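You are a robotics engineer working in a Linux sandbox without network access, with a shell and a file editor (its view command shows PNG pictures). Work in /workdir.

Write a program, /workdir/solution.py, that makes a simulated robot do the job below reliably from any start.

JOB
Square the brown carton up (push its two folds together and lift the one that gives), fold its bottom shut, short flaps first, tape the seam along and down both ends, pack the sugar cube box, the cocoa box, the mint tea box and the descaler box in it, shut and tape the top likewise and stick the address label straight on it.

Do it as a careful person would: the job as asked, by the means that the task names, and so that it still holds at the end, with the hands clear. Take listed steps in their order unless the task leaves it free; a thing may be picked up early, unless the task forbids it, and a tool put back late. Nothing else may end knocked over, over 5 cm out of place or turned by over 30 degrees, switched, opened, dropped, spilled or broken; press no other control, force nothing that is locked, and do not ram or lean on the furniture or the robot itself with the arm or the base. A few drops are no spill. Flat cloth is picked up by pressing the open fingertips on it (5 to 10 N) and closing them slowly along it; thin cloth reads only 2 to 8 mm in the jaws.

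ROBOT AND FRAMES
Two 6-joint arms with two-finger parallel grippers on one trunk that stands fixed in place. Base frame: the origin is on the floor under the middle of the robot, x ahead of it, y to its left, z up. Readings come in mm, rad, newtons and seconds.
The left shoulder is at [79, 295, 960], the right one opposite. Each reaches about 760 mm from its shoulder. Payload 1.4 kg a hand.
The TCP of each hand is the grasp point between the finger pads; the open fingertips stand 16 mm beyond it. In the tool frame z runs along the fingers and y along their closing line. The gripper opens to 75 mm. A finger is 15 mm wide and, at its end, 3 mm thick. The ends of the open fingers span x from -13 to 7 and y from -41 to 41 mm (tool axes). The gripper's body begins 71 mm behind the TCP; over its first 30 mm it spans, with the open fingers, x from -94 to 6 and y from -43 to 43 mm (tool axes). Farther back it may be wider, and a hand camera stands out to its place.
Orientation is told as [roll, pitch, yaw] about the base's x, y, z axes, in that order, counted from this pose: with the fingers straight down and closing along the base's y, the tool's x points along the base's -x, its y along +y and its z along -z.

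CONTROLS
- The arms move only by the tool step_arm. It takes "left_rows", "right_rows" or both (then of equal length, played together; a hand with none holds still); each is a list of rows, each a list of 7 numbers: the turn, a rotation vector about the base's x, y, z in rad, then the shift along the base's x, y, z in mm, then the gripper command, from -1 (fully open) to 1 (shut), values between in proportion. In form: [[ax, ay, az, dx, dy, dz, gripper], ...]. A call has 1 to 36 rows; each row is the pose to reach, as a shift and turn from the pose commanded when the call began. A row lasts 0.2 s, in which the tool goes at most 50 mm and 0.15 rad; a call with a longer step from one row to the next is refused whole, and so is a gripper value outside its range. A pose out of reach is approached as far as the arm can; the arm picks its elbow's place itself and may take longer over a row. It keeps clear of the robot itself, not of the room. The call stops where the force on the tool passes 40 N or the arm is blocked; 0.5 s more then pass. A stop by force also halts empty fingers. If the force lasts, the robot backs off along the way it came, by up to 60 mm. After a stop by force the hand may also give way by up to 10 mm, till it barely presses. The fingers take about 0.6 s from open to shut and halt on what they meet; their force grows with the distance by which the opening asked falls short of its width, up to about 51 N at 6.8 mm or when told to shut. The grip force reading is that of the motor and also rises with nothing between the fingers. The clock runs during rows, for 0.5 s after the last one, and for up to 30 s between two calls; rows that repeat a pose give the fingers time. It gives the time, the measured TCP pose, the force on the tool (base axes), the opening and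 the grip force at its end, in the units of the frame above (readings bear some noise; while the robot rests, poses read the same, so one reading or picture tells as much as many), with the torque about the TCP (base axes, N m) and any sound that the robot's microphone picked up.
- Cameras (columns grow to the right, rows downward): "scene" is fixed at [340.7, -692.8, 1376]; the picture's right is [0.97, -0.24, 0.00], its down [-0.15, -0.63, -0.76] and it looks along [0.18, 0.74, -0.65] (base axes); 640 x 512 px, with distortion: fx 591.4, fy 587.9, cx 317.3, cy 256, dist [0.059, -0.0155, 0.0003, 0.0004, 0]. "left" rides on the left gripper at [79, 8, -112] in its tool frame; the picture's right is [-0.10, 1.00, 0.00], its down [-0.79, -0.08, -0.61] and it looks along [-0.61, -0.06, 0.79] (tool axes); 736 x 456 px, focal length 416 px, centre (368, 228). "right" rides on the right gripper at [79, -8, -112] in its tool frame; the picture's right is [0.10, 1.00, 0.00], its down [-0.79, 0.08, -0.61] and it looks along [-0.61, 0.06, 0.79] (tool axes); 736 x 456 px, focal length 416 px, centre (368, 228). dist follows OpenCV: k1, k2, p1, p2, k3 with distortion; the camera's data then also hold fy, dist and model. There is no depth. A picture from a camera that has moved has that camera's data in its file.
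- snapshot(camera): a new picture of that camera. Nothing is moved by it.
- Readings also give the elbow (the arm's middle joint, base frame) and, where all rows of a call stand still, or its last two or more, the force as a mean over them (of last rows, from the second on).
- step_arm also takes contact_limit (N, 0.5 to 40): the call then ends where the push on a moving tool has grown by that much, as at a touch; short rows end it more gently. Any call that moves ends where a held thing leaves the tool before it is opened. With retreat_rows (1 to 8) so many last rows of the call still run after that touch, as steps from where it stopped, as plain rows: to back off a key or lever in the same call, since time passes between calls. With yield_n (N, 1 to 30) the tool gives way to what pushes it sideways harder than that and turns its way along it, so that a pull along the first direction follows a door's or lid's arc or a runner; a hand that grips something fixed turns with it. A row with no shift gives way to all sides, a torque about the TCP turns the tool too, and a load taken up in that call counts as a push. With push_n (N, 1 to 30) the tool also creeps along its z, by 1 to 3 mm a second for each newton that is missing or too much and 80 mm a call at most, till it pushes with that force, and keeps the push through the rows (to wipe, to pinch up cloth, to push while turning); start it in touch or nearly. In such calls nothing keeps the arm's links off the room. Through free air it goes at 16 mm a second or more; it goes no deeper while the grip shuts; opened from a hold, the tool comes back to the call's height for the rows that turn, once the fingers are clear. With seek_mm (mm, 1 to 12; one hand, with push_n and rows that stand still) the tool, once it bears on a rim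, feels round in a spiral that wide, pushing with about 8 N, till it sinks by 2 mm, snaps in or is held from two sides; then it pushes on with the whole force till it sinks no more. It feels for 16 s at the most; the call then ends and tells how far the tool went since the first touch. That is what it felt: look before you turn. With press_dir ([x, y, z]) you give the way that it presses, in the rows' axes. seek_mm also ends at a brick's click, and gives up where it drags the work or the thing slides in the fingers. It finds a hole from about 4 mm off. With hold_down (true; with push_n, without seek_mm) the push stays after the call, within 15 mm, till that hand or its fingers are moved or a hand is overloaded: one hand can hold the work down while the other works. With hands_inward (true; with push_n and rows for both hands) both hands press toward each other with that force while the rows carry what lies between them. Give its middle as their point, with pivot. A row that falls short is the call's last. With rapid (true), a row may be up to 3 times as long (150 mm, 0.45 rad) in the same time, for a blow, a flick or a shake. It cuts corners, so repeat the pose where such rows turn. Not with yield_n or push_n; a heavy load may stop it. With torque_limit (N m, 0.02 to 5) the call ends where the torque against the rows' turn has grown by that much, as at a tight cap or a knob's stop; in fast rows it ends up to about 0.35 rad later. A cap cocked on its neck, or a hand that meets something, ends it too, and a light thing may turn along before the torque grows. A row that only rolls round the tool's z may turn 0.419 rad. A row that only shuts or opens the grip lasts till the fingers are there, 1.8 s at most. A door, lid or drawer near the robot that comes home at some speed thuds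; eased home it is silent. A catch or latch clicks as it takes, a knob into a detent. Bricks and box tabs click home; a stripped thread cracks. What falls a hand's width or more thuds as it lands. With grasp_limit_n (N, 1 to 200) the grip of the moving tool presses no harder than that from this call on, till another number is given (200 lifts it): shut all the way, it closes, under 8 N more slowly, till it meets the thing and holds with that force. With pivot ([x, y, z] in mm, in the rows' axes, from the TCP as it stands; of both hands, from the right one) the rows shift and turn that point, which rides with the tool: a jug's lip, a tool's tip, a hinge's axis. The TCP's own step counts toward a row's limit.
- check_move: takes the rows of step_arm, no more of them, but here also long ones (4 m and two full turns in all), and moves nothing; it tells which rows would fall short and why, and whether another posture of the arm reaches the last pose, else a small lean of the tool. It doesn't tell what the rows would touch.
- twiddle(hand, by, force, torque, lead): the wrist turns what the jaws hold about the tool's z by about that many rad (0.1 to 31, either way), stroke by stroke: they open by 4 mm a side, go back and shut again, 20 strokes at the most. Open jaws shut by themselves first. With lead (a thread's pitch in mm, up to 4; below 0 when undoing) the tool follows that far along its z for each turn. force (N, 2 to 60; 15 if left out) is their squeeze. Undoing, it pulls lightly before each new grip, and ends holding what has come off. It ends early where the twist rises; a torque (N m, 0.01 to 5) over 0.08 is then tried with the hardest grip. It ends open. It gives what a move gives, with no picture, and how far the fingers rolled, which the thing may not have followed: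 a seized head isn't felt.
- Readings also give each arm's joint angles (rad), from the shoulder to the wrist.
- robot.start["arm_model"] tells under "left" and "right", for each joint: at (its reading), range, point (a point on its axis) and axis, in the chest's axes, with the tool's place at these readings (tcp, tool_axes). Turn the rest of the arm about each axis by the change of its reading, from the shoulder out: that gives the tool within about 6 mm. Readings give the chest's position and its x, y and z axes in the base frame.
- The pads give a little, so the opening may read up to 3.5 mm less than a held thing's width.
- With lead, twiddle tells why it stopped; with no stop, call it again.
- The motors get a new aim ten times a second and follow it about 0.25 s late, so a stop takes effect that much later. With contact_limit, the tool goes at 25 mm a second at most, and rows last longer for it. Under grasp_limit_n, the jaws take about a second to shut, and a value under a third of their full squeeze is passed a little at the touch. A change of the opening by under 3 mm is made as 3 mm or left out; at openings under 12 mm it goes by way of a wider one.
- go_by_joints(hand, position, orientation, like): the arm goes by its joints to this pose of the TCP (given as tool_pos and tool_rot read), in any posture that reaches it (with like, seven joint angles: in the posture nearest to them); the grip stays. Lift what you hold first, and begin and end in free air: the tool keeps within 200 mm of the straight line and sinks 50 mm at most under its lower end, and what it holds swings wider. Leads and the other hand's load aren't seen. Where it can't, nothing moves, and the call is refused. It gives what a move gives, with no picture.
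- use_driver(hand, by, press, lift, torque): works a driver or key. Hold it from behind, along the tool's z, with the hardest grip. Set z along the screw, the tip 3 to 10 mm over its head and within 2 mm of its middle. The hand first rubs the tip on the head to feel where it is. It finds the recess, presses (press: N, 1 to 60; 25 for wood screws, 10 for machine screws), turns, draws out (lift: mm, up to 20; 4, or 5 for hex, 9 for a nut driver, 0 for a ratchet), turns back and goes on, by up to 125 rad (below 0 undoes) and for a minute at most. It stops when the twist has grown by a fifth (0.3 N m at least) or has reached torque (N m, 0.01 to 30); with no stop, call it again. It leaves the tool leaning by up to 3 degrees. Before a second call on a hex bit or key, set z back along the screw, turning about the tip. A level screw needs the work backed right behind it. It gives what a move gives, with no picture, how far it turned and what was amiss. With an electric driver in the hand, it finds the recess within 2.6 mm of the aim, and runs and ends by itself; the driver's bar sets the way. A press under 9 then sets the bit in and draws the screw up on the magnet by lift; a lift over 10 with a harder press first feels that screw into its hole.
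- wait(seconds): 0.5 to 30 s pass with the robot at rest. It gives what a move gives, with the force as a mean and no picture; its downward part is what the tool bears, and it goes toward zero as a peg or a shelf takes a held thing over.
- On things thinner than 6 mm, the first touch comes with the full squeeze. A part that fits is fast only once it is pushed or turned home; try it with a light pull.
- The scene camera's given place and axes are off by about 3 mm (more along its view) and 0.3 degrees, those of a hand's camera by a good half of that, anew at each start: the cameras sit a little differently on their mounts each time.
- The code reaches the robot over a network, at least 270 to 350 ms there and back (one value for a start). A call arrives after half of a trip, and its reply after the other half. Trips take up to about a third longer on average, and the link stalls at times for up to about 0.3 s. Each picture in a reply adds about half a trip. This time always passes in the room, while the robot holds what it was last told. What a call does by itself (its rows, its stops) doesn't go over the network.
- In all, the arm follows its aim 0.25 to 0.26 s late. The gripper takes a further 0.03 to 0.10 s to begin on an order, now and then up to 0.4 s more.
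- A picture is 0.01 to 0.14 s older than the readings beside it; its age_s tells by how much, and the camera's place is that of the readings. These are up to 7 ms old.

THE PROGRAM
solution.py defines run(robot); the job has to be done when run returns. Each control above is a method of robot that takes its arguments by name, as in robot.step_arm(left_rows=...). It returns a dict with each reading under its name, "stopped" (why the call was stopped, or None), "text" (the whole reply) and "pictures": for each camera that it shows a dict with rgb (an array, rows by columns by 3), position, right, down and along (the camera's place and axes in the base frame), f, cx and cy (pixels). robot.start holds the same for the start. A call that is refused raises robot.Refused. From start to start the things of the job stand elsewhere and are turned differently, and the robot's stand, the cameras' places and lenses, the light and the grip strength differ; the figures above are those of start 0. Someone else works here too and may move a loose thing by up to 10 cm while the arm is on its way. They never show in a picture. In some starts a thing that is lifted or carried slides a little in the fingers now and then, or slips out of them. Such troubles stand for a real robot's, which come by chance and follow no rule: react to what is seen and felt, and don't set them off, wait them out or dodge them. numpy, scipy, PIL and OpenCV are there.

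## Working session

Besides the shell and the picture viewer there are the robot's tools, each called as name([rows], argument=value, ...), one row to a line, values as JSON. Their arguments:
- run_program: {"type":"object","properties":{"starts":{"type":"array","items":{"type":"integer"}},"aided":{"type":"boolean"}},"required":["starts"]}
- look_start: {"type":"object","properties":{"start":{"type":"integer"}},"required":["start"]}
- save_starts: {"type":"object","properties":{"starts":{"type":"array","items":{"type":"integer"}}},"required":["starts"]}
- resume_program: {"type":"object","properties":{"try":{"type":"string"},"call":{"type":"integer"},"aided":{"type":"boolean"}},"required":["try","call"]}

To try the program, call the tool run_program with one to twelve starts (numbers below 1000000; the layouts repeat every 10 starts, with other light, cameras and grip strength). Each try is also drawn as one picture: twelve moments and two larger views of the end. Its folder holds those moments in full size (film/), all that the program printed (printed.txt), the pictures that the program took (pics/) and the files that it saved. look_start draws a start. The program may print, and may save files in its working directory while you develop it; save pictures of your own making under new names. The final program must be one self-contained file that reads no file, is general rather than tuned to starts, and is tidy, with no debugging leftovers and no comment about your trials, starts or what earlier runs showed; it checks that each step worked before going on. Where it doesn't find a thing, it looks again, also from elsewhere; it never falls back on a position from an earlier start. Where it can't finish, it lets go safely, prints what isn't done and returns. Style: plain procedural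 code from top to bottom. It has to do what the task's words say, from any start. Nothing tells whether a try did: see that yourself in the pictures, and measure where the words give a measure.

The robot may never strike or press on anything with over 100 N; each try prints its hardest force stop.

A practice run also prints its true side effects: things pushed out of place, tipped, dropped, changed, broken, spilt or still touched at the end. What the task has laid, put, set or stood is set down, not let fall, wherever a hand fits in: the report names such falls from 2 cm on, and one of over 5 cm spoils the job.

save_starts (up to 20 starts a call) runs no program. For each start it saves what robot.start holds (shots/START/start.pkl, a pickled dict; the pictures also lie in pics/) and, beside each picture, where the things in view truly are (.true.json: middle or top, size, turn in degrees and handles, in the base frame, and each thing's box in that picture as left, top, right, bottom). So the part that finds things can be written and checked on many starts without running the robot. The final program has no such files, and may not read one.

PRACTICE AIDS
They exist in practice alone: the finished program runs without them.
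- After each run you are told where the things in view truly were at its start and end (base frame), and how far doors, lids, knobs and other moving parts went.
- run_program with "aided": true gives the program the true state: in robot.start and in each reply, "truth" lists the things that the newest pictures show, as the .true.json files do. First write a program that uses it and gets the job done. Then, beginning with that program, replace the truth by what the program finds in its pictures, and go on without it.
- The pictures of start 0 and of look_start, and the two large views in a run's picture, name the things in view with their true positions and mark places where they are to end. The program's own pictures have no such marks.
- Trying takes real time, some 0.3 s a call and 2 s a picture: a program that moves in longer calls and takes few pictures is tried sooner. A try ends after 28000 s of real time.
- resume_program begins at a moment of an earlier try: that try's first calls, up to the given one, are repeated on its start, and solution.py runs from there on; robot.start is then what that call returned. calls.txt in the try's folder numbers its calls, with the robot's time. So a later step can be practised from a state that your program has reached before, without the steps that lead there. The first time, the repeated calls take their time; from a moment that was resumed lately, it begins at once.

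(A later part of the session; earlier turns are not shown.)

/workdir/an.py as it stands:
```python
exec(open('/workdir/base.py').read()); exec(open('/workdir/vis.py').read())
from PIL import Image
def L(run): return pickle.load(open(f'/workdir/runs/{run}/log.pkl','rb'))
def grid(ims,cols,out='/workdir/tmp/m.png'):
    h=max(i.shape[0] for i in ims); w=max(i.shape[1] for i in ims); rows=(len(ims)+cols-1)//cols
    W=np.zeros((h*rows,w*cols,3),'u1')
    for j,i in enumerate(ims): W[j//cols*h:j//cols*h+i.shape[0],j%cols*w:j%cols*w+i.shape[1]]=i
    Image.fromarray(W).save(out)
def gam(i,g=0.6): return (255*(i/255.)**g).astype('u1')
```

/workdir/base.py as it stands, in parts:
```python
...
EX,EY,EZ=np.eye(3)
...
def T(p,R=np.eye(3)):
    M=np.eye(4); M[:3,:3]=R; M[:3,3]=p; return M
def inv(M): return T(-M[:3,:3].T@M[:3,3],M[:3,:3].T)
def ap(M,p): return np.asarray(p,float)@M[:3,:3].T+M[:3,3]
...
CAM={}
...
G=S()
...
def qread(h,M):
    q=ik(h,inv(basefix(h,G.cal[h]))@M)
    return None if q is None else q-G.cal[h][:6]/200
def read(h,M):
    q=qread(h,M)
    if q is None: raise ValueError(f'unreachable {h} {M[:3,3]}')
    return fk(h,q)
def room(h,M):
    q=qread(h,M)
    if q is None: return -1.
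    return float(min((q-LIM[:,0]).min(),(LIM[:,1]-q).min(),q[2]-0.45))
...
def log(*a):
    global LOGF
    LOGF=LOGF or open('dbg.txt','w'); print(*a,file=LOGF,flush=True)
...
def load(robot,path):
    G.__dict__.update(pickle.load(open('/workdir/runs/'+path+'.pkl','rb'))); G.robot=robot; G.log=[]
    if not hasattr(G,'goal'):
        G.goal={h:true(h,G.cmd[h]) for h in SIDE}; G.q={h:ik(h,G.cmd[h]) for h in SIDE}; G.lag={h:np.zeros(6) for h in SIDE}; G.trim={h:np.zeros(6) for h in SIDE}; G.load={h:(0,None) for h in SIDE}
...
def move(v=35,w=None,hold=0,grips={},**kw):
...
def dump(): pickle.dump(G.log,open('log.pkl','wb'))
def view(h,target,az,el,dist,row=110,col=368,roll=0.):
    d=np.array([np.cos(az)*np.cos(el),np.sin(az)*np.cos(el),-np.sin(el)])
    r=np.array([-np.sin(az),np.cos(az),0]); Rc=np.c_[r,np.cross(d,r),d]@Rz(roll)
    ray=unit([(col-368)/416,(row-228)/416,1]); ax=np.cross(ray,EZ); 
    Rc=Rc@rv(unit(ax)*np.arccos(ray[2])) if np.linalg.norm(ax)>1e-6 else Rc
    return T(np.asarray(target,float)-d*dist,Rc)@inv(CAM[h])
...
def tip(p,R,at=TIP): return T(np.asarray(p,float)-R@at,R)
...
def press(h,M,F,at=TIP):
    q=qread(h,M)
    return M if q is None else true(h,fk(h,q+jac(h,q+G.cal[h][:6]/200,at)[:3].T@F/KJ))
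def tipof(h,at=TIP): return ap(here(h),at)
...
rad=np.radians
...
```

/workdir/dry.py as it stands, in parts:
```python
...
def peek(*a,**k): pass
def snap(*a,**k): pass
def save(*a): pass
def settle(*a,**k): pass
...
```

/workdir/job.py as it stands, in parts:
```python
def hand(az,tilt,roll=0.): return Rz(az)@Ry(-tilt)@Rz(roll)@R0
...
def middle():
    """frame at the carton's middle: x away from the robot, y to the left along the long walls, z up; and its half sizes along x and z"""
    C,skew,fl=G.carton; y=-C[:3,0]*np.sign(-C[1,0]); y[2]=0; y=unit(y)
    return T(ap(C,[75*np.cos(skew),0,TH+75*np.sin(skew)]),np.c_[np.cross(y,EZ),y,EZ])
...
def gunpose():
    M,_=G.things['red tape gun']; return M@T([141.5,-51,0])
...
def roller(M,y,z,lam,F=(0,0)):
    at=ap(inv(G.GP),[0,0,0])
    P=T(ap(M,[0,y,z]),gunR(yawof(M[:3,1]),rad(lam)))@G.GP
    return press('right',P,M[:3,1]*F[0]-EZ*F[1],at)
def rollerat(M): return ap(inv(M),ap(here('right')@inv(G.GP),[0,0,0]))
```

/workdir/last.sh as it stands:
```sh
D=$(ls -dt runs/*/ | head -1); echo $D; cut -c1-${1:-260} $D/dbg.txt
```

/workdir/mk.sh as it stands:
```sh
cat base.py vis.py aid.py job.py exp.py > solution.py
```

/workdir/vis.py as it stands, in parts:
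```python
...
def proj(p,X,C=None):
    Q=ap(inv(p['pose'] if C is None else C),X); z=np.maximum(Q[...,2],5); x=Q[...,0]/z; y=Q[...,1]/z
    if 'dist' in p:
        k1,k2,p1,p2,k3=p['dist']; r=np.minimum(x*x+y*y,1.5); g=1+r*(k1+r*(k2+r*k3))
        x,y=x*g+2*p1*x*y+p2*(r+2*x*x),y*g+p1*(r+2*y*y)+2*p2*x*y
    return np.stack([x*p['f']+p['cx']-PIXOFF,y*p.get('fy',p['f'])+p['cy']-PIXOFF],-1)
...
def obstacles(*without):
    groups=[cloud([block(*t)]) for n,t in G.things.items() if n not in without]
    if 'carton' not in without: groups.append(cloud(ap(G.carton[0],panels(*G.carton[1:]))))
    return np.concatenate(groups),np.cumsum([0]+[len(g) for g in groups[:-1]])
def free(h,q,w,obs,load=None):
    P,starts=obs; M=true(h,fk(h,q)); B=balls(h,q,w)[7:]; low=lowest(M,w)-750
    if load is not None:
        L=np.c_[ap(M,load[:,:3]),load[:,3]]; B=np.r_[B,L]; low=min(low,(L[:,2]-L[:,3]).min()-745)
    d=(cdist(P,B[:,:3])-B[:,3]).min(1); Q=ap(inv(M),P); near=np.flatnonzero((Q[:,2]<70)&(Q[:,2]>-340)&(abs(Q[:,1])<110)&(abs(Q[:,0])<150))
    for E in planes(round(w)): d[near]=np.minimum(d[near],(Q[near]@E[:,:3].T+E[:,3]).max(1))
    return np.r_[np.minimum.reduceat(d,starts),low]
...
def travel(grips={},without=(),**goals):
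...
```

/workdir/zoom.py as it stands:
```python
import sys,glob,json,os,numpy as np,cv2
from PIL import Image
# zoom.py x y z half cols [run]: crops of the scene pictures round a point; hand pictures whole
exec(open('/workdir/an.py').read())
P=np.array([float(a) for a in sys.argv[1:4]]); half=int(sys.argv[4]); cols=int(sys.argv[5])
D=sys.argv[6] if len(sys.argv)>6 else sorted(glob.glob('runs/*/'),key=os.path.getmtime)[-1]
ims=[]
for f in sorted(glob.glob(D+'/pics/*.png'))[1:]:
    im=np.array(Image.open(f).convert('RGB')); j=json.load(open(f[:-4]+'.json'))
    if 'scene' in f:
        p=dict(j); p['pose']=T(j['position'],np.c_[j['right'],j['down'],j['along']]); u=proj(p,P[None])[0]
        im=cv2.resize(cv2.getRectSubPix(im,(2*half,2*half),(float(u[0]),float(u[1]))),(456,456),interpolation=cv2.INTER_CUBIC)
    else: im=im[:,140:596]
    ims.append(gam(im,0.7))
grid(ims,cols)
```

View /workdir/tmp/m.png

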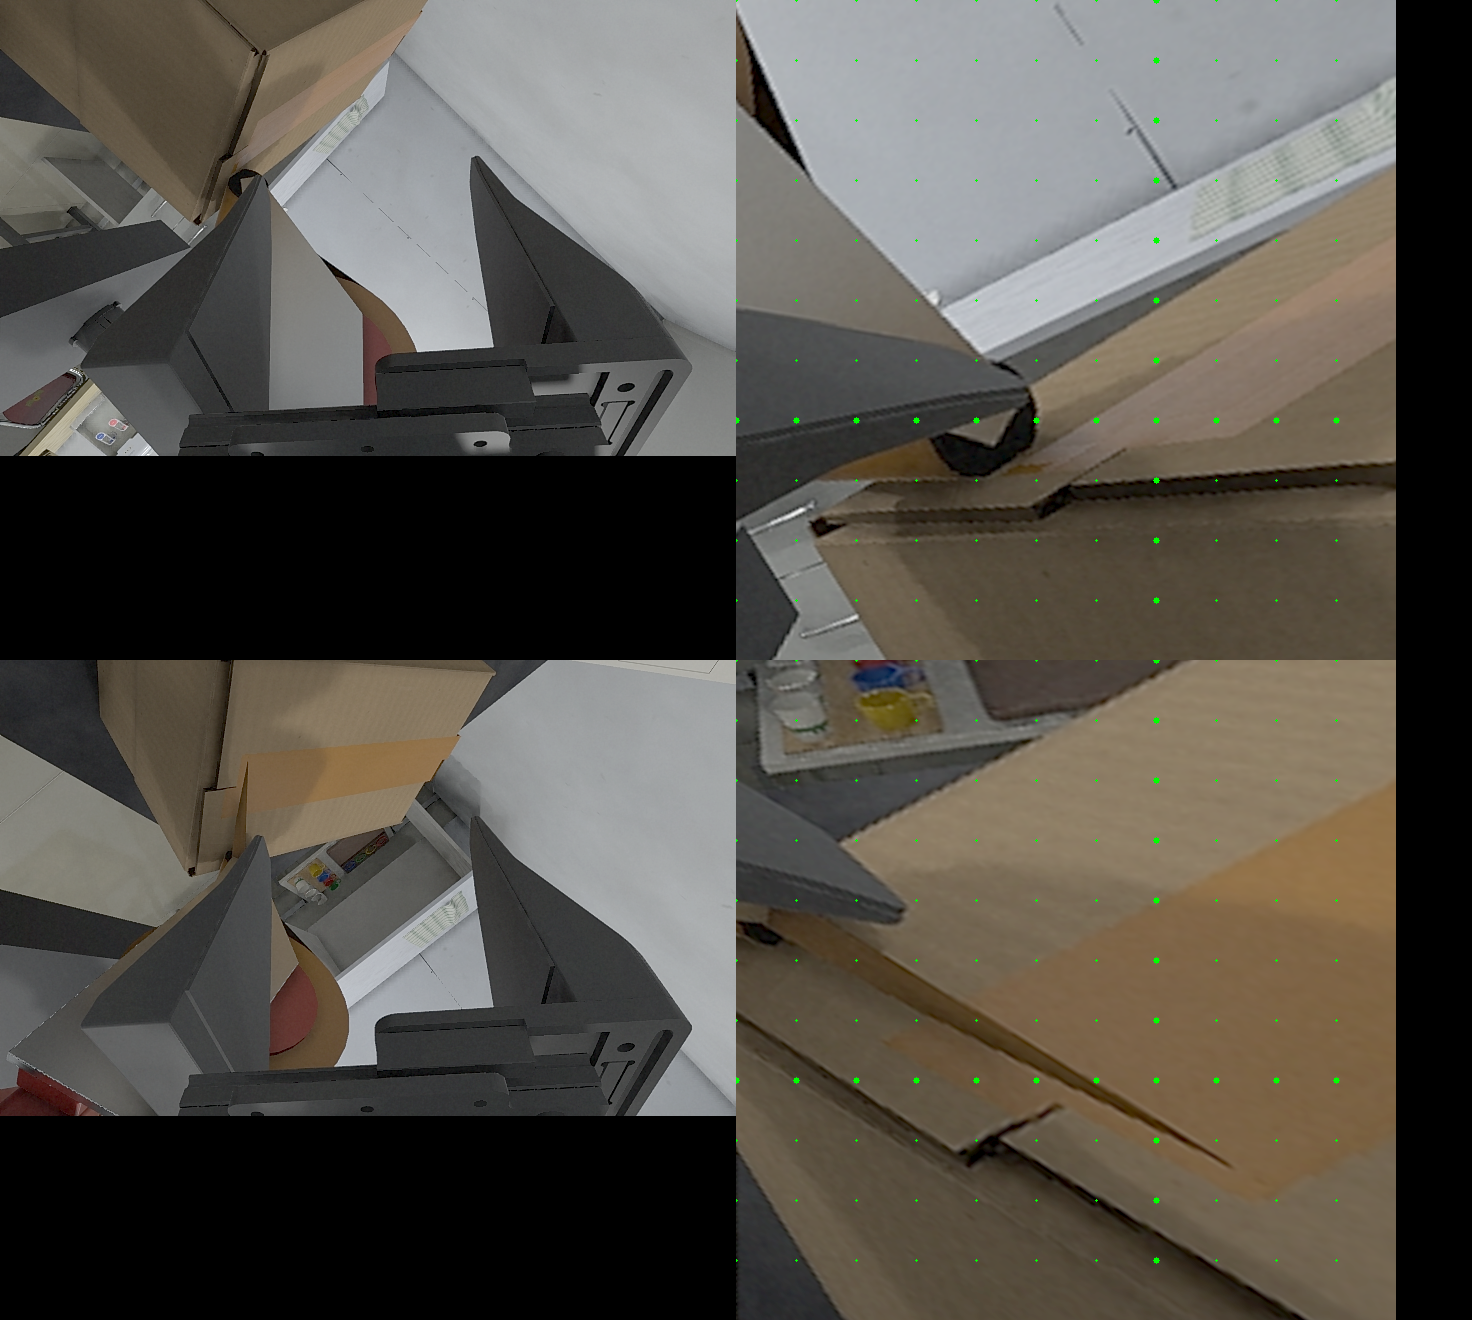

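```bash
cd /workdir && cat > exp.py <<'EOF'
def run(robot):
    load(robot,'031_start2/st_open'); P=gunpose(); log(P)
    for tgt,az,el,d in (((-15,15,15),0,80,170),((-15,15,0),-30,45,190),((-130,50,0),0,70,330)):
        best=max((view('right',ap(P,tgt),rad(az+a),rad(el),d,130,368,r) for r in (-0.3,0,0.3) for a in (0,10,-10)),key=lambda P:room('right',P))
        log(room('right',best),best[:3,3]); travel(right=best,grips={'right':-1}); p=snap('right')
    dump()
EOF
sh mk.sh; python3 dry.py 2>&1 | tail -3; cat tmp/dry/dbg.txt | grep -v "^#"
```

```text
  File "<string>", line 648, in run
  File "<string>", line 624, in gunpose
KeyError: 'red tape gun'
0.6592217102737624 [373.4  40.7 980.4]
travel left 1 lack 0
```

```bash
cd /workdir && sed -i "s/P=gunpose(); log(P)/note(json.load(open('\/workdir\/shots\/2\/pics\/000_scene.true.json'))['things']); G.things['red tape gun']=(T([479,-331,779]),np.array([307,125,58.])); P=gunpose(); log(P)/; 1i import json" exp.py && sh mk.sh; python3 dry.py 2>&1 | tail -3; cat tmp/dry/dbg.txt | grep -v "^#"
```

```text
  File "<string>", line 652, in run
  File "<string>", line 458, in travel
AssertionError: ('right', None)
[[   1.     0.     0.   620.5]
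 [   0.     1.     0.  -382. ]
 [   0.     0.     1.   779. ]
 [   0.     0.     0.     1. ]]
-1.0 [ 623.5 -359.2  832.8]
```

resume_program(try="031_start2", call=74, aided=true)

```text
start 2: the program crashed; ended at 134 s after 0 calls; force stops 0; side effects: none; picture: runs/062_start2/film.png
truly, at the start (base frame, mm): brown carton middle [455.0, 44.0, 752.0], turned -90.0 degrees; sugar cube box middle [360.0, 244.0, 768.0], turned 0.0 degrees; brown carton inside top [410.0, 44.0, 828.0], turned -90.0 degrees; cocoa box middle [360.0, 344.0, 770.0], turned 0.0 degrees; mint tea box middle [485.0, 244.0, 770.0], turned 0.0 degrees; descaler box middle [485.0, 344.0, 765.0], turned 0.0 degrees; address label middle [614.0, 269.0, 825.0], turned -90.0 degrees; brown carton front bottom flap middle [366.0, 44.0, 752.0], turned to 0.0 degrees (shut 90.0, open 0.0); brown carton left bottom flap middle [370.0, 74.0, 758.0], turned to 0.0 degrees (shut 90.0, open 0.0); brown carton back bottom flap middle [366.0, -106.0, 761.0], turned to 0.0 degrees (shut 90.0, open 0.0); brown carton right bottom flap middle [370.0, -136.0, 754.0], turned to -0.0 degrees (shut 90.0, open 0.0); brown carton left wall middle [455.0, 74.0, 758.0], turned to 2.0 degrees (shut 90.0, open 0.0); brown carton back wall middle [455.0, -106.0, 761.0], turned to 178.0 degrees (shut 90.0, open 0.0); brown carton right wall middle [455.0, -136.0, 754.0], turned to 2.0 degrees (shut 90.0, open 0.0); brown carton left top flap middle [540.0, 74.0, 758.0], turned to 0.0 degrees (shut 90.0, open 0.0); brown carton front top flap middle [544.0, 44.0, 752.0], turned to 0.0 degrees (shut 90.0, open 0.0)
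truly, at the end (base frame, mm): brown carton middle [492.0, -36.0, 752.0], turned -92.0 degrees; sugar cube box middle [360.0, 244.0, 768.0], turned 0.0 degrees; brown carton inside top [447.0, -35.0, 828.0], turned -92.0 degrees; cocoa box middle [360.0, 344.0, 770.0], turned 0.0 degrees; mint tea box middle [485.0, 244.0, 770.0], turned 0.0 degrees; descaler box middle [485.0, 344.0, 765.0], turned 0.0 degrees; address label middle [614.0, 269.0, 825.0], turned -90.0 degrees; brown carton left wall middle [493.0, 5.0, 794.0], turned to 30.6 degrees (shut 90.0, open 0.0); red tape gun middle [479.0, -331.0, 779.0], turned 0.0 degrees; brown carton back wall middle [488.0, -165.0, 832.0], turned to 149.4 degrees (shut 90.0, open 0.0); brown carton right wall middle [487.0, -207.0, 790.0], turned to 30.6 degrees (shut 90.0, open 0.0); brown carton left bottom flap middle [408.0, 8.0, 794.0], turned to 0.0 degrees (shut 90.0, open 0.0); brown carton left top flap middle [578.0, 3.0, 794.0], turned to 0.0 degrees (shut 90.0, open 0.0); brown carton back top flap middle [577.0, -168.0, 832.0], turned to 0.0 degrees (shut 90.0, open 0.0); brown carton right top flap middle [572.0, -209.0, 790.0], turned to -0.0 degrees (shut 90.0, open 0.0); brown carton back bottom flap middle [399.0, -163.0, 832.0], turned to 0.0 degrees (shut 90.0, open 0.0)
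truly, parts that move: brown carton front bottom flap turns from 90 (shut) to 0 (open) degrees: 0 at the start, 0 to 0 on the way, 0 at the end; brown carton left bottom flap turns from 90 (shut) to 0 (open) degrees: 0 at the start, 0 to 0 on the way, 0 at the end; brown carton back bottom flap turns from 90 (shut) to 0 (open) degrees: 0 at the start, 0 to 0 on the way, 0 at the end; brown carton right bottom flap turns from 90 (shut) to 0 (open) degrees: -0 at the start, -0 to -0 on the way, -0 at the end; brown carton left wall turns from 90 (shut) to 0 (open) degrees: 2 at the start, 2 to 84.9 on the way, 30.6 at the end; brown carton back wall turns from 90 (shut) to 0 (open) degrees: 178 at the start, 95.1 to 178 on the way, 149.4 at the end; brown carton right wall turns from 90 (shut) to 0 (open) degrees: 2 at the start, 2 to 84.9 on the way, 30.6 at the end; brown carton left top flap turns from 90 (shut) to 0 (open) degrees: 0 at the start, 0 to 0 on the way, 0 at the end
Traceback (most recent call last):
  File "solution.py", line 652, in run
    log(room('right',best),best[:3,3]); travel(right=best,grips={'right':-1}); p=snap('right')
                                        ~~~~~~^^^^^^^^^^^^^^^^^^^^^^^^^^^^^^^
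  File "solution.py", line 458, in travel
    assert room(h,M)>0,(h,qread(h,M))
           ^^^^^^^^^^^
AssertionError: ('right', None)
```

```bash
cd /workdir && cat > t.py <<'EOF'
exec(open('an.py').read())
import glob,os
D=sorted(glob.glob('runs/*/'),key=os.path.getmtime)[-1]
ims=[]; Gn=T([479+141.5,-331-51,779])
for e in pickle.load(open(D+'log.pkl','rb')):
    p=e['pic']
    X,Y=np.meshgrid(np.arange(-70,40,1/4),np.arange(70,-40,-1/4)); 
    u=proj(p,ap(Gn,np.stack([X,Y,X*0+25],-1))).astype('f4'); im=gam(cv2.remap(p['rgb'],u[...,0],u[...,1],cv2.INTER_CUBIC))
    for k in range(-70,40,10):
        for l in range(-30,71,10): cv2.circle(im,((k+70)*4,(70-l)*4),2 if k==0 or l==0 else 1,(0,255,0),-1)
    ims+=[gam(p['rgb']),im]
grid(ims,2)
EOF
python3 t.py
```

```text
Traceback (most recent call last):
  File "/workdir/t.py", line 5, in <module>
    for e in pickle.load(open(D+'log.pkl','rb')):
                         ~~~~^^^^^^^^^^^^^^^^^^
FileNotFoundError: [Errno 2] No such file or directory: 'runs/062_start2/log.pkl'
```

View /workdir/tmp/m.png

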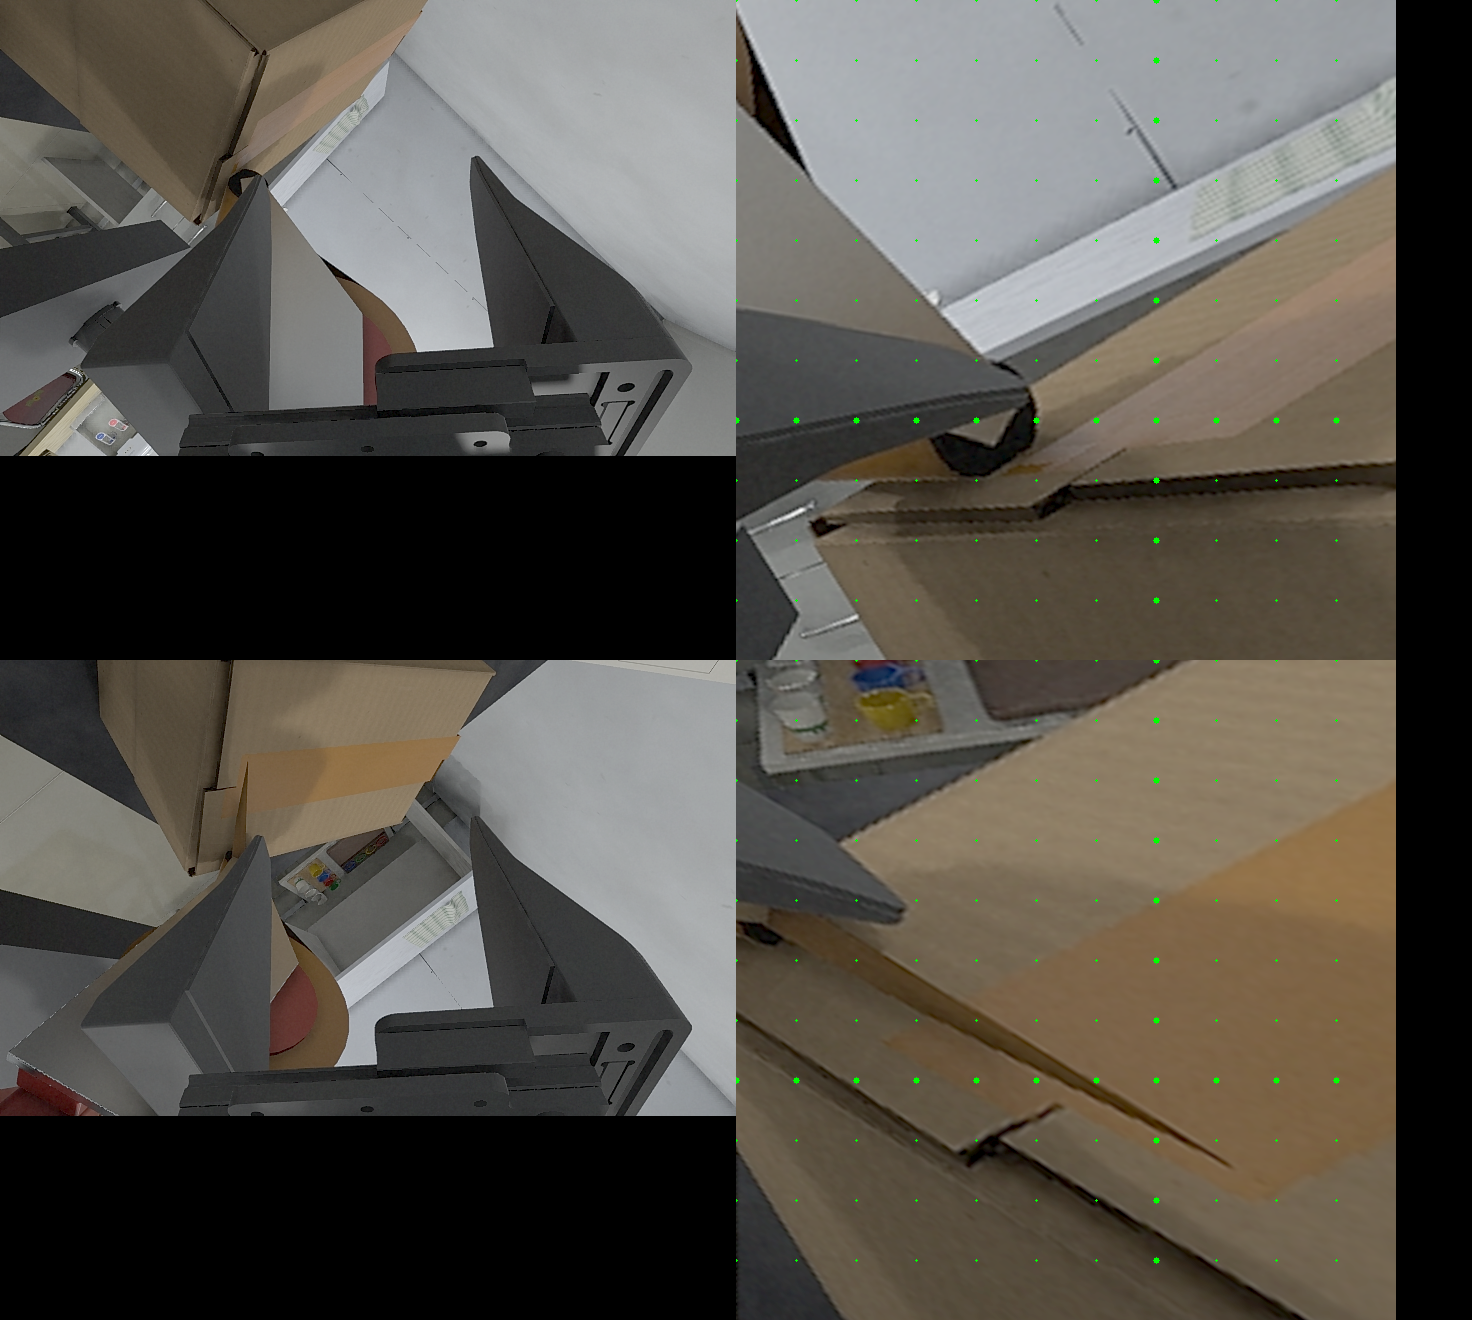

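```bash
cd /workdir && sed -i "s/(((-15,15,15),0,80,170),((-15,15,0),-30,45,190),((-130,50,0),0,70,330))/(((-15,15,15),0,66,215),((-15,15,0),-20,50,210),((-130,50,0),0,65,330))/" exp.py && sh mk.sh; python3 dry.py 2>&1 | tail -3; cat tmp/dry/dbg.txt | grep -v "^#"; ls runs/*/pics/*right.png | head -40 | tr '\n' ' '
```

```text
  File "<string>", line 652, in run
  File "<string>", line 458, in travel
AssertionError: ('right', None)
[[   1.     0.     0.   620.5]
 [   0.     1.     0.  -382. ]
 [   0.     0.     1.   779. ]
 [   0.     0.     0.     1. ]]
-1.0 [ 595.3 -359.2  877.2]
runs/002_start1/pics/000_right.png runs/003_start0/pics/000_right.png runs/003_start0/pics/003_right.png runs/003_start0/pics/007_right.png runs/003_start0/pics/010_right.png runs/003_start0/pics/014_right.png runs/004_start0/pics/000_right.png runs/004_start0/pics/002_right.png runs/004_start0/pics/005_right.png runs/004_start0/pics/008_right.png runs/004_start0/pics/010_right.png runs/004_start0/pics/014_right.png runs/004_start0/pics/016_right.png runs/004_start0/pics/019_right.png runs/004_start0/pics/021_right.png runs/005_start14/pics/000_right.png runs/005_start14/pics/009_right.png runs/005_start14/pics/012_right.png runs/005_start14/pics/015_right.png runs/005_start14/pics/018_right.png runs/005_start14/pics/021_right.png runs/005_start14/pics/024_right.png runs/005_start14/pics/026_right.png runs/005_start14/pics/029_right.png runs/005_start14/pics/031_right.png runs/005_start14/pics/034_right.png runs/005_start14/pics/037_right.png runs/005_start14/pics/039_right.png runs/005_start14/pics/042_right.png runs/005_start14/pics/044_right.png runs/005_start14/pics/047_right.png runs/005_start14/pics/049_right.png runs/005_start14/pics/051_right.png runs/005_start14/pics/054_right.png runs/005_start14/pics/057_right.png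 runs/005_start14/pics/059_right.png runs/005_start14/pics/062_right.png runs/005_start14/pics/064_right.png runs/005_start14/pics/067_right.png runs/005_start14/pics/069_right.png 
```

```bash
cd /workdir && cat >> vis.py <<'EOF'
def viewpoint(h,target,az,el,dist,row=110):
    """the reachable, free pose of the hand whose camera comes nearest to this way of looking at the target"""
    obs=obstacles(); ways=[(a,e,d) for a in np.arange(-3.1,3.2,0.2) for e in np.arange(-0.6,0.61,0.15) for d in (1,1.2,1.45) if 0.1<el+e<1.5]
    for a,e,d in sorted(ways,key=lambda w:abs(w[0])*0.4+abs(w[1])+w[2]):
        M=view(h,target,az+a,el+e,dist*d,row)
        if room(h,M)>0.1 and M[0,3]>180 and free(h,qread(h,M),75,obs).min()>25: return M
EOF
cat > exp.py <<'EOF'
def run(robot):
    load(robot,'031_start2/st_open'); G.things['red tape gun']=(T([479,-331,779]),np.array([307,125,58.])); P=gunpose()
    for tgt,az,el,d in (((-15,15,15),0,80,170),((-15,15,0),-70,45,170),((-130,50,0),0,65,330)):
        best=viewpoint('right',ap(P,tgt),rad(az),rad(el),d)
        log(room('right',best),best[:3,3],(best@CAM['right'])[:3,3]-ap(P,tgt)); travel(right=best,grips={'right':-1}); p=snap('right')
    dump()
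EOF
sh mk.sh; python3 dry.py 2>&1 | tail -3; cat tmp/dry/dbg.txt | grep -v "^#"
```

```text
dry ok, calls 77 worst (0.3135959597084639, 'right', 74, array([-0. ,  0.8,  0.9,  1.2,  1.6, -0. ]))
0.4560655212766103 [ 579.1 -364.1  866.5] [-142.    14.2  145.8]
travel right 0 lack 0
0.3637111325448041 [ 571.  -321.1  881.3] [-105.4  138.9  174.3]
travel right 0 lack 0
0.37510044037564394 [ 408.7 -323.6  960.2] [-181.7   18.2  274.9]
travel right 0 lack 0
```

resume_program(try="031_start2", call=74, aided=true)

```text
start 2: the program ran to its end; ended at 143 s after 6 calls; force stops 0; side effects: none; picture: runs/063_start2/film.png
truly, at the start (base frame, mm): brown carton middle [455.0, 44.0, 752.0], turned -90.0 degrees; sugar cube box middle [360.0, 244.0, 768.0], turned 0.0 degrees; brown carton inside top [410.0, 44.0, 828.0], turned -90.0 degrees; cocoa box middle [360.0, 344.0, 770.0], turned 0.0 degrees; mint tea box middle [485.0, 244.0, 770.0], turned 0.0 degrees; descaler box middle [485.0, 344.0, 765.0], turned 0.0 degrees; address label middle [614.0, 269.0, 825.0], turned -90.0 degrees; brown carton front bottom flap middle [366.0, 44.0, 752.0], turned to 0.0 degrees (shut 90.0, open 0.0); brown carton left bottom flap middle [370.0, 74.0, 758.0], turned to 0.0 degrees (shut 90.0, open 0.0); brown carton back bottom flap middle [366.0, -106.0, 761.0], turned to 0.0 degrees (shut 90.0, open 0.0); brown carton right bottom flap middle [370.0, -136.0, 754.0], turned to -0.0 degrees (shut 90.0, open 0.0); brown carton left wall middle [455.0, 74.0, 758.0], turned to 2.0 degrees (shut 90.0, open 0.0); brown carton back wall middle [455.0, -106.0, 761.0], turned to 178.0 degrees (shut 90.0, open 0.0); brown carton right wall middle [455.0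, -136.0, 754.0], turned to 2.0 degrees (shut 90.0, open 0.0); brown carton left top flap middle [540.0, 74.0, 758.0], turned to 0.0 degrees (shut 90.0, open 0.0); brown carton front top flap middle [544.0, 44.0, 752.0], turned to 0.0 degrees (shut 90.0, open 0.0)
truly, at the end (base frame, mm): brown carton middle [492.0, -36.0, 752.0], turned -92.0 degrees; brown carton inside top [447.0, -35.0, 828.0], turned -92.0 degrees; cocoa box middle [360.0, 344.0, 770.0], turned 0.0 degrees; mint tea box middle [485.0, 244.0, 770.0], turned 0.0 degrees; descaler box middle [485.0, 344.0, 765.0], turned 0.0 degrees; address label middle [614.0, 269.0, 825.0], turned -90.0 degrees; brown carton left wall middle [493.0, 5.0, 794.0], turned to 30.6 degrees (shut 90.0, open 0.0); brown carton left bottom flap middle [408.0, 8.0, 794.0], turned to 0.0 degrees (shut 90.0, open 0.0); brown carton left top flap middle [578.0, 3.0, 794.0], turned to 0.0 degrees (shut 90.0, open 0.0); red tape gun middle [479.0, -331.0, 779.0], turned 0.0 degrees; brown carton back bottom flap middle [399.0, -163.0, 832.0], turned to 0.0 degrees (shut 90.0, open 0.0); brown carton right bottom flap middle [402.0, -204.0, 790.0], turned to -0.0 degrees (shut 90.0, open 0.0); brown carton back wall middle [488.0, -165.0, 832.0], turned to 149.4 degrees (shut 90.0, open 0.0); brown carton right wall middle [487.0, -207.0, 790.0], turned to 30.6 degrees (shut 90.0, open 0.0); brown carton front bottom flap middle [403.0, -34.0, 752.0], turned to 0.0 degrees (shut 90.0, open 0.0); brown carton right top flap middle [572.0, -209.0, 790.0], turned to -0.0 degrees (shut 90.0, open 0.0)
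truly, parts that move: brown carton front bottom flap turns from 90 (shut) to 0 (open) degrees: 0 at the start, 0 to 0 on the way, 0 at the end; brown carton left bottom flap turns from 90 (shut) to 0 (open) degrees: 0 at the start, 0 to 0 on the way, 0 at the end; brown carton back bottom flap turns from 90 (shut) to 0 (open) degrees: 0 at the start, 0 to 0 on the way, 0 at the end; brown carton right bottom flap turns from 90 (shut) to 0 (open) degrees: -0 at the start, -0 to -0 on the way, -0 at the end; brown carton left wall turns from 90 (shut) to 0 (open) degrees: 2 at the start, 2 to 30.6 on the way, 30.6 at the end; brown carton back wall turns from 90 (shut) to 0 (open) degrees: 178 at the start, 149.4 to 178 on the way, 149.4 at the end; brown carton right wall turns from 90 (shut) to 0 (open) degrees: 2 at the start, 2 to 30.6 on the way, 30.6 at the end; brown carton left top flap turns from 90 (shut) to 0 (open) degrees: 0 at the start, 0 to 0 on the way, 0 at the end
```

```bash
cd /workdir && python3 t.py
```

```text
(no output)
```

View /workdir/tmp/m.png

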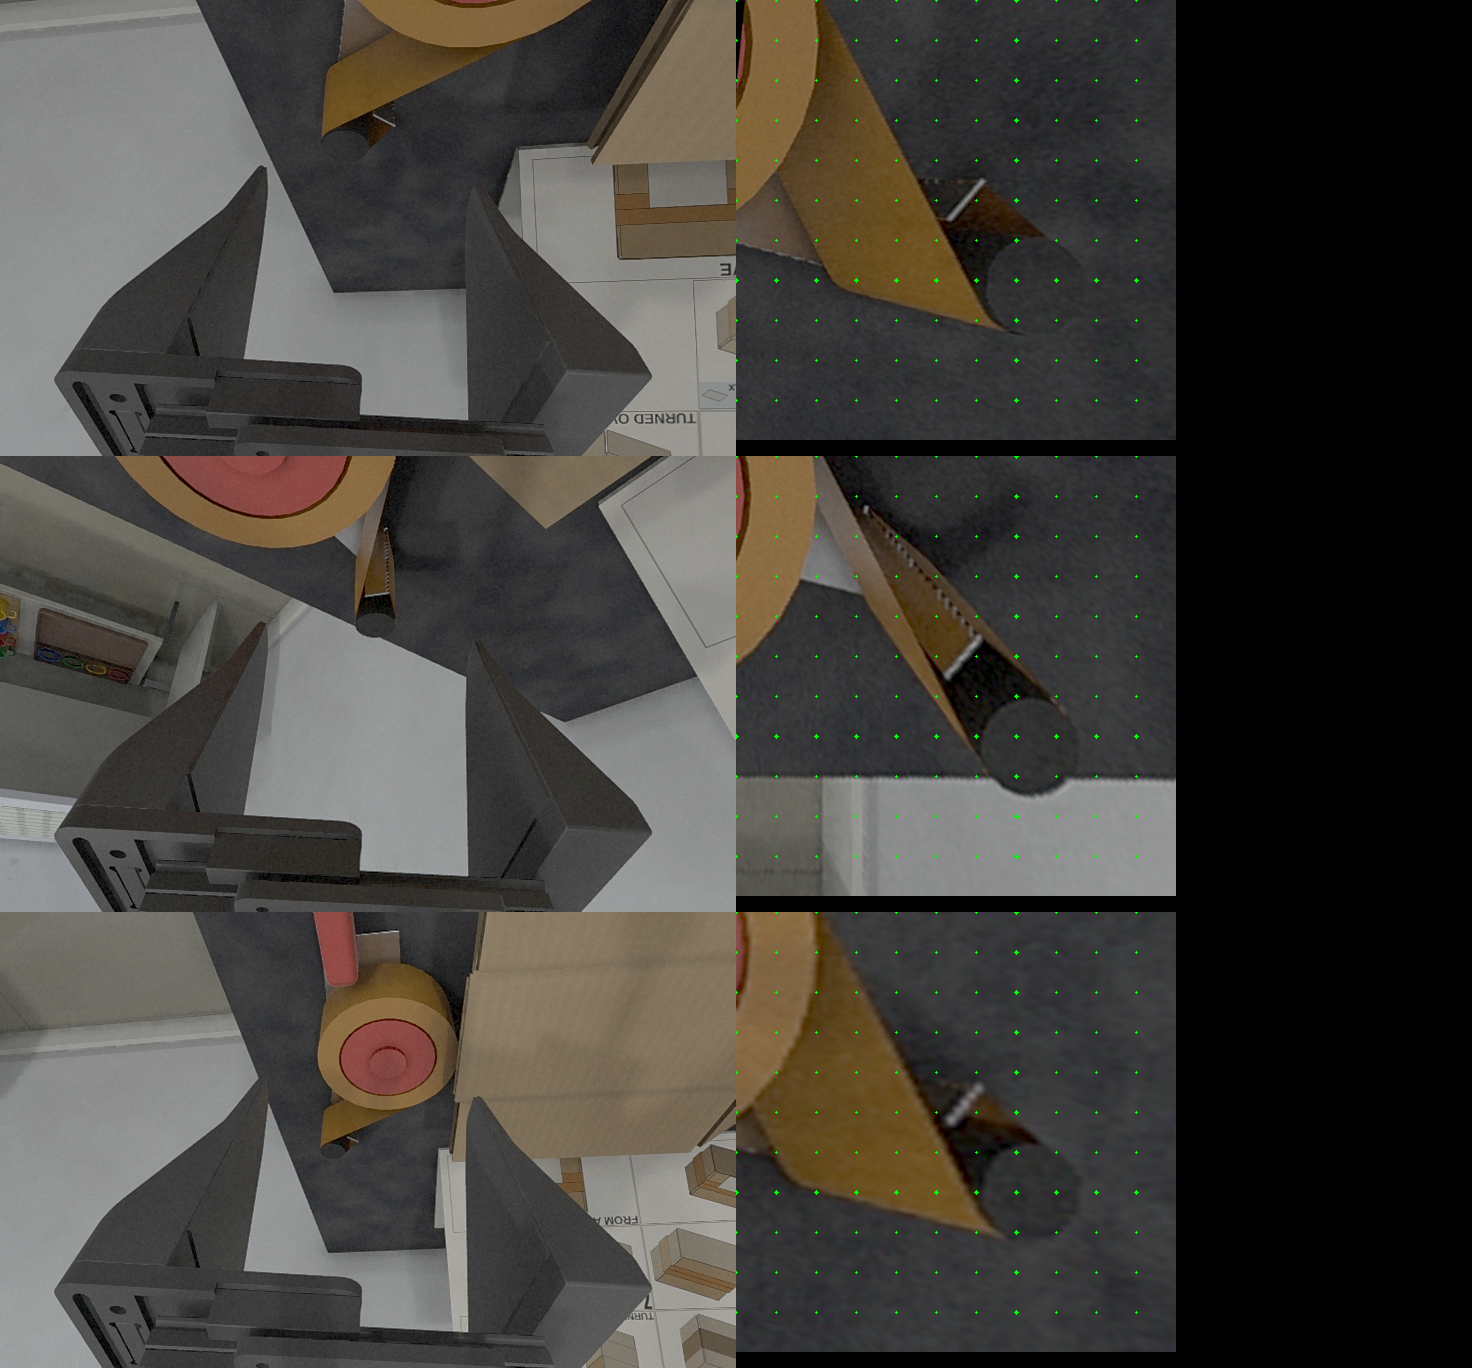

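```bash
cd /workdir && cat > exp.py <<'EOF'
def st(tag,M):
    log(tag,'roller',rollerat(M),G.last['stopped'])
def round_corner(M,start,lam):
    """start -pi/2: up the first wall on to the top; 0: from the top down the last wall"""
    lead=6; p=first=rollerat(M)[1:]; normal=lambda a: np.array([np.sin(a),np.cos(a)])
    for k in range(16):
        sink=(first-p)@normal(start)
        if sink>20: return True
        a=start+np.arccos(np.clip(1-(sink-1)/17,0,1)); n=normal(a); t=normal(a+np.pi/2); F=-3.5*n+0.5*t
        move(right=roller(M,*(p+lead*t),lam,(F[0],-F[1])),v=8,hold=1,quiet=True); st('corner %.0f %d'%(np.degrees(a),lead),M)
        p,before=rollerat(M)[1:],p; lead=lead+4 if (p-before)@t<2.5 else 6
    raise RuntimeError('corner')
def run(robot):
    load(robot,'060_start2/st_t2'); M=middle(); at=ap(inv(G.GP),[0,0,0]); N=4.5; lam=57
    R=hand(rad(-90),1.1); y=-25
    move(left=[tip(ap(M,[0,y,90]),R),tip(ap(M,[0,y,64]),R)],v=12); settle('left')
    move(left=[tip(ap(M,[0,y,58]),R),press('left',tip(ap(M,[0,y,58]),R),-EZ*12)],v=8,hold=1); log(ap(inv(M),tipof('left'))); peek(); save('t3')
    round_corner(M,0,lam); y,z=rollerat(M)[1:]
    move(right=roller(M,y,z,lam,(-N,0)),v=4,hold=1,quiet=True); st('wall',M)
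    move(right=roller(M,y,-5,lam,(-N,0)),v=4,hold=1,quiet=True); st('down',M); peek(); save('t4')
    y,z=rollerat(M)[1:]
    for l in (50,43,36,29,22):
        move(right=roller(M,y+max(0,42-l)*0.45,z,l,(-3,0)),v=4,w=0.04,hold=1,quiet=True); st('tilt %d'%l,M)
    move(right=[roller(M,y+15,z,22),roller(M,y+40,z+10,30)],v=6); st('off',M); snap('scene')
    move(right=roller(M,y+60,z+110,30),v=10); peek()
EOF
sh mk.sh; python3 dry.py 2>&1 | tail -3; grep -n "travel\|MARG" tmp/dry/dbg.txt
```

```text
  File "<string>", line 670, in run
  File "<string>", line 664, in round_corner
RuntimeError: corner
```

resume_program(try="060_start2", call=227, aided=true)

```text
start 2: the program ran to its end; ended at 571 s after 23 calls; force stops 0; side effects: parcel back bottom is still touched; parcel gun is still touched; picture: runs/064_start2/film.png
truly, at the start (base frame, mm): brown carton middle [455.0, 44.0, 752.0], turned -90.0 degrees; sugar cube box middle [360.0, 244.0, 768.0], turned 0.0 degrees; brown carton inside top [410.0, 44.0, 828.0], turned -90.0 degrees; cocoa box middle [360.0, 344.0, 770.0], turned 0.0 degrees; mint tea box middle [485.0, 244.0, 770.0], turned 0.0 degrees; descaler box middle [485.0, 344.0, 765.0], turned 0.0 degrees; address label middle [614.0, 269.0, 825.0], turned -90.0 degrees; brown carton front bottom flap middle [366.0, 44.0, 752.0], turned to 0.0 degrees (shut 90.0, open 0.0); brown carton left bottom flap middle [370.0, 74.0, 758.0], turned to 0.0 degrees (shut 90.0, open 0.0); brown carton back bottom flap middle [366.0, -106.0, 761.0], turned to 0.0 degrees (shut 90.0, open 0.0); brown carton right bottom flap middle [370.0, -136.0, 754.0], turned to -0.0 degrees (shut 90.0, open 0.0); brown carton left wall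 middle [455.0, 74.0, 758.0], turned to 2.0 degrees (shut 90.0, open 0.0); brown carton back wall middle [455.0, -106.0, 761.0], turned to 178.0 degrees (shut 90.0, open 0.0); brown carton right wall middle [455.0, -136.0, 754.0], turned to 2.0 degrees (shut 90.0, open 0.0); brown carton left top flap middle [540.0, 74.0, 758.0], turned to 0.0 degrees (shut 90.0, open 0.0); brown carton front top flap middle [544.0, 44.0, 752.0], turned to 0.0 degrees (shut 90.0, open 0.0)
truly, at the end (base frame, mm): brown carton middle [408.0, -138.0, 876.0], turned -43.0 degrees; sugar cube box middle [360.0, 244.0, 768.0], turned 0.0 degrees; brown carton inside top [460.0, -81.0, 921.0], turned -43.0 degrees; cocoa box middle [360.0, 344.0, 770.0], turned 0.0 degrees; mint tea box middle [485.0, 244.0, 770.0], turned 0.0 degrees; descaler box middle [485.0, 344.0, 765.0], turned 0.0 degrees; address label middle [614.0, 269.0, 825.0], turned -90.0 degrees; brown carton back bottom flap middle [491.0, -57.0, 927.0], turned to 90.5 degrees (shut 90.0, open 0.0); brown carton front bottom flap middle [434.0, -110.0, 927.0], turned to 90.4 degrees (shut 90.0, open 0.0); brown carton right bottom flap middle [515.0, -129.0, 919.0], turned to 96.9 degrees (shut 90.0, open 0.0); red tape gun middle [318.0, 27.0, 1046.0], turned -55.0 degrees; brown carton left bottom flap middle [411.0, -38.0, 919.0], turned to 96.5 degrees (shut 90.0, open 0.0); brown carton back wall middle [517.0, -29.0, 876.0], turned to 92.6 degrees (shut 90.0, open 0.0); brown carton right wall middle [541.0, -156.0, 876.0], turned to 87.4 degrees (shut 90.0, open 0.0); brown carton left wall middle [384.0, -11.0, 876.0], turned to 87.4 degrees (shut 90.0, open 0.0); brown carton right top flap middle [541.0,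 -156.0, 791.0], turned to -0.0 degrees (shut 90.0, open 0.0)
truly, parts that move: brown carton front bottom flap turns from 90 (shut) to 0 (open) degrees: 0 at the start, 0 to 90.5 on the way, 90.4 at the end; brown carton left bottom flap turns from 90 (shut) to 0 (open) degrees: 0 at the start, 0 to 96.6 on the way, 96.5 at the end; brown carton back bottom flap turns from 90 (shut) to 0 (open) degrees: 0 at the start, 0 to 90.5 on the way, 90.5 at the end; brown carton right bottom flap turns from 90 (shut) to 0 (open) degrees: -0 at the start, -0 to 96.9 on the way, 96.9 at the end; brown carton left wall turns from 90 (shut) to 0 (open) degrees: 2 at the start, 2 to 87.4 on the way, 87.4 at the end; brown carton back wall turns from 90 (shut) to 0 (open) degrees: 178 at the start, 92.6 to 178 on the way, 92.6 at the end; brown carton right wall turns from 90 (shut) to 0 (open) degrees: 2 at the start, 2 to 87.4 on the way, 87.4 at the end; brown carton left top flap turns from 90 (shut) to 0 (open) degrees: 0 at the start, 0 to 0 on the way, -0 at the end
SAVED t3 call 232
SAVED t4 call 241
```

```bash
cd /workdir && sh last.sh 200 | sed 's/ R \[.*;//' ; python3 zoom.py 400 -30 920 100 4
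```

```text
runs/064_start2/
#228 t=532.9 L [482.8 -86.3 955. ] e=[ 2.  -1.9 10. ] r=[-0.7 -0.7  0. ] F=[0.3 1.  1.6] w=0.0/38.4; 
   settled 2 ('left', array([-0.4, -0.1, -1.2]))
#231 t=538.9 L [479.9 -83.3 933.6] e=[ 26.1 -33.1  79.1] r=[-11.9 -10.9  -3.6] F=[-3.4  1.2 12.3] w=0.0/38.8; 
[  0.2 -23.5  52.3]
   TRUE  mid [462.5 -83.1 876.3] u [ 73.3 -68.    0.1] w [  -0.1   -0.2 -100. ] skew 87 flaps [90. 97. 90. 97.  1. -0.  1. -0.] 10 0.5
corner 0 6 roller [-2.9 95.1 61.6] None
corner 0 6 roller [ -2.  101.   61.6] None
corner 0 6 roller [ -2.6 106.6  61.5] None
corner 0 6 roller [ -2.1 113.1  61.3] None
#237 t=545.7 ['heard: rip']
corner 0 6 roller [ -3.1 127.9  44.4] None
corner 88 6 roller [ -6.6 123.4  36.6] None
#239 t=549.1 ['heard: rip']
wall roller [ -4.6 120.8  37.2] None
#240 t=552.4 ['heard: rip, rip']
down roller [ -2.8 121.1   0.1] None
   TRUE  mid [462.5 -83.5 876.3] u [ 73.6 -67.7   0. ] w [   0.   -0. -100.] skew 87 flaps [90. 97. 90. 97.  1. -0.  1. -0.] 9 0.6
tilt 50 roller [ -1.4 121.2   1.9] None
#243 t=557.7 ['heard: snap']
tilt 43 roller [  0.7 120.8   3. ] None
tilt 36 roller [  2.  122.7   5.1] None
tilt 29 roller [  2.8 124.9   6.4] None
tilt 22 roller [  4.7 126.8   7.8] None
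#247 t=568.0 
off roller [ -0.6 160.9  10.6] None
#249 t=570.4 ['right hand out of reach, approached as far as the arm can: row 5 (row 5: the arm wou
   TRUE  mid [462.6 -83.5 876.3] u [ 73.6 -67.7   0. ] w [  -0.1   -0.1 -100. ] skew 87 flaps [90. 97. 90. 96.  1. -0.  1. -0.] 9 0.6
```

View /workdir/tmp/m.png

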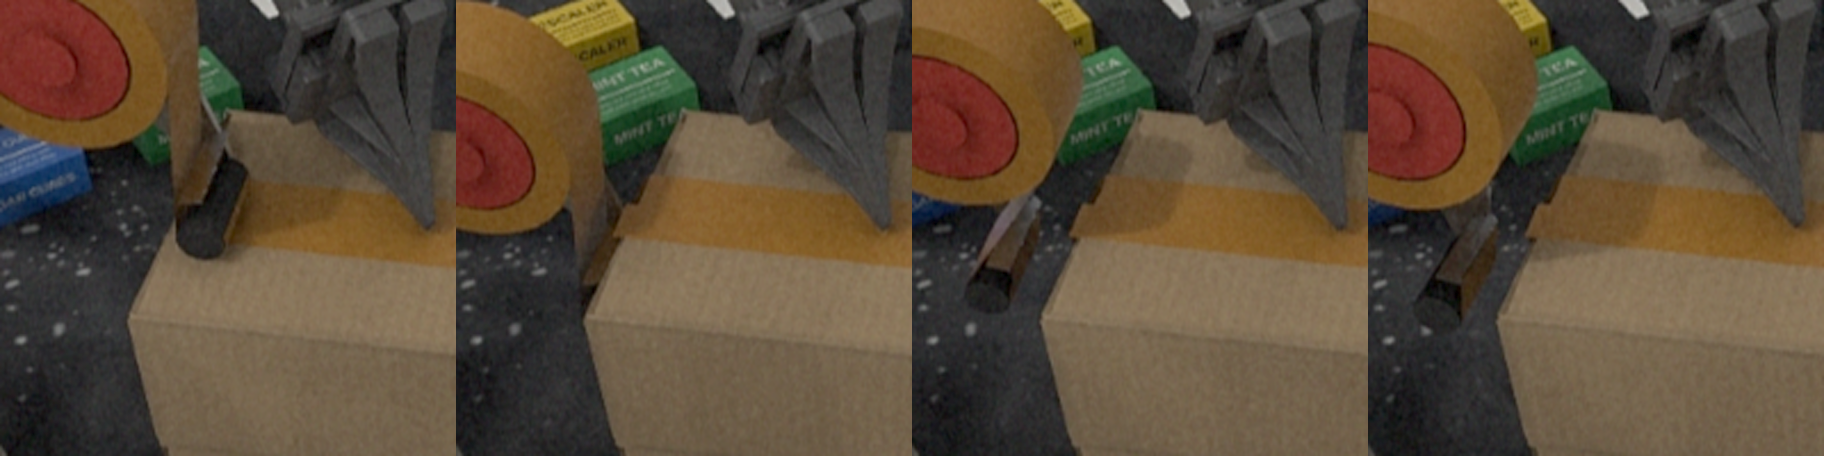

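```bash
cd /workdir && grep "#249" runs/064_start2/dbg.txt | cut -c1-600
```

```text
#249 t=570.4 R [ 297.7   71.  1077.3] e=[ 12.3 -19.8 -90.1] r=[-5.2  2.1 -2.1] F=[  1.3  -2.  -11.2] w=21.9/54.3; ['right hand out of reach, approached as far as the arm can: row 5 (row 5: the arm would meet the other arm; short by 5.0 mm and 0.0 rad)', 'the left forearm leant on something, up to 4 N']
```

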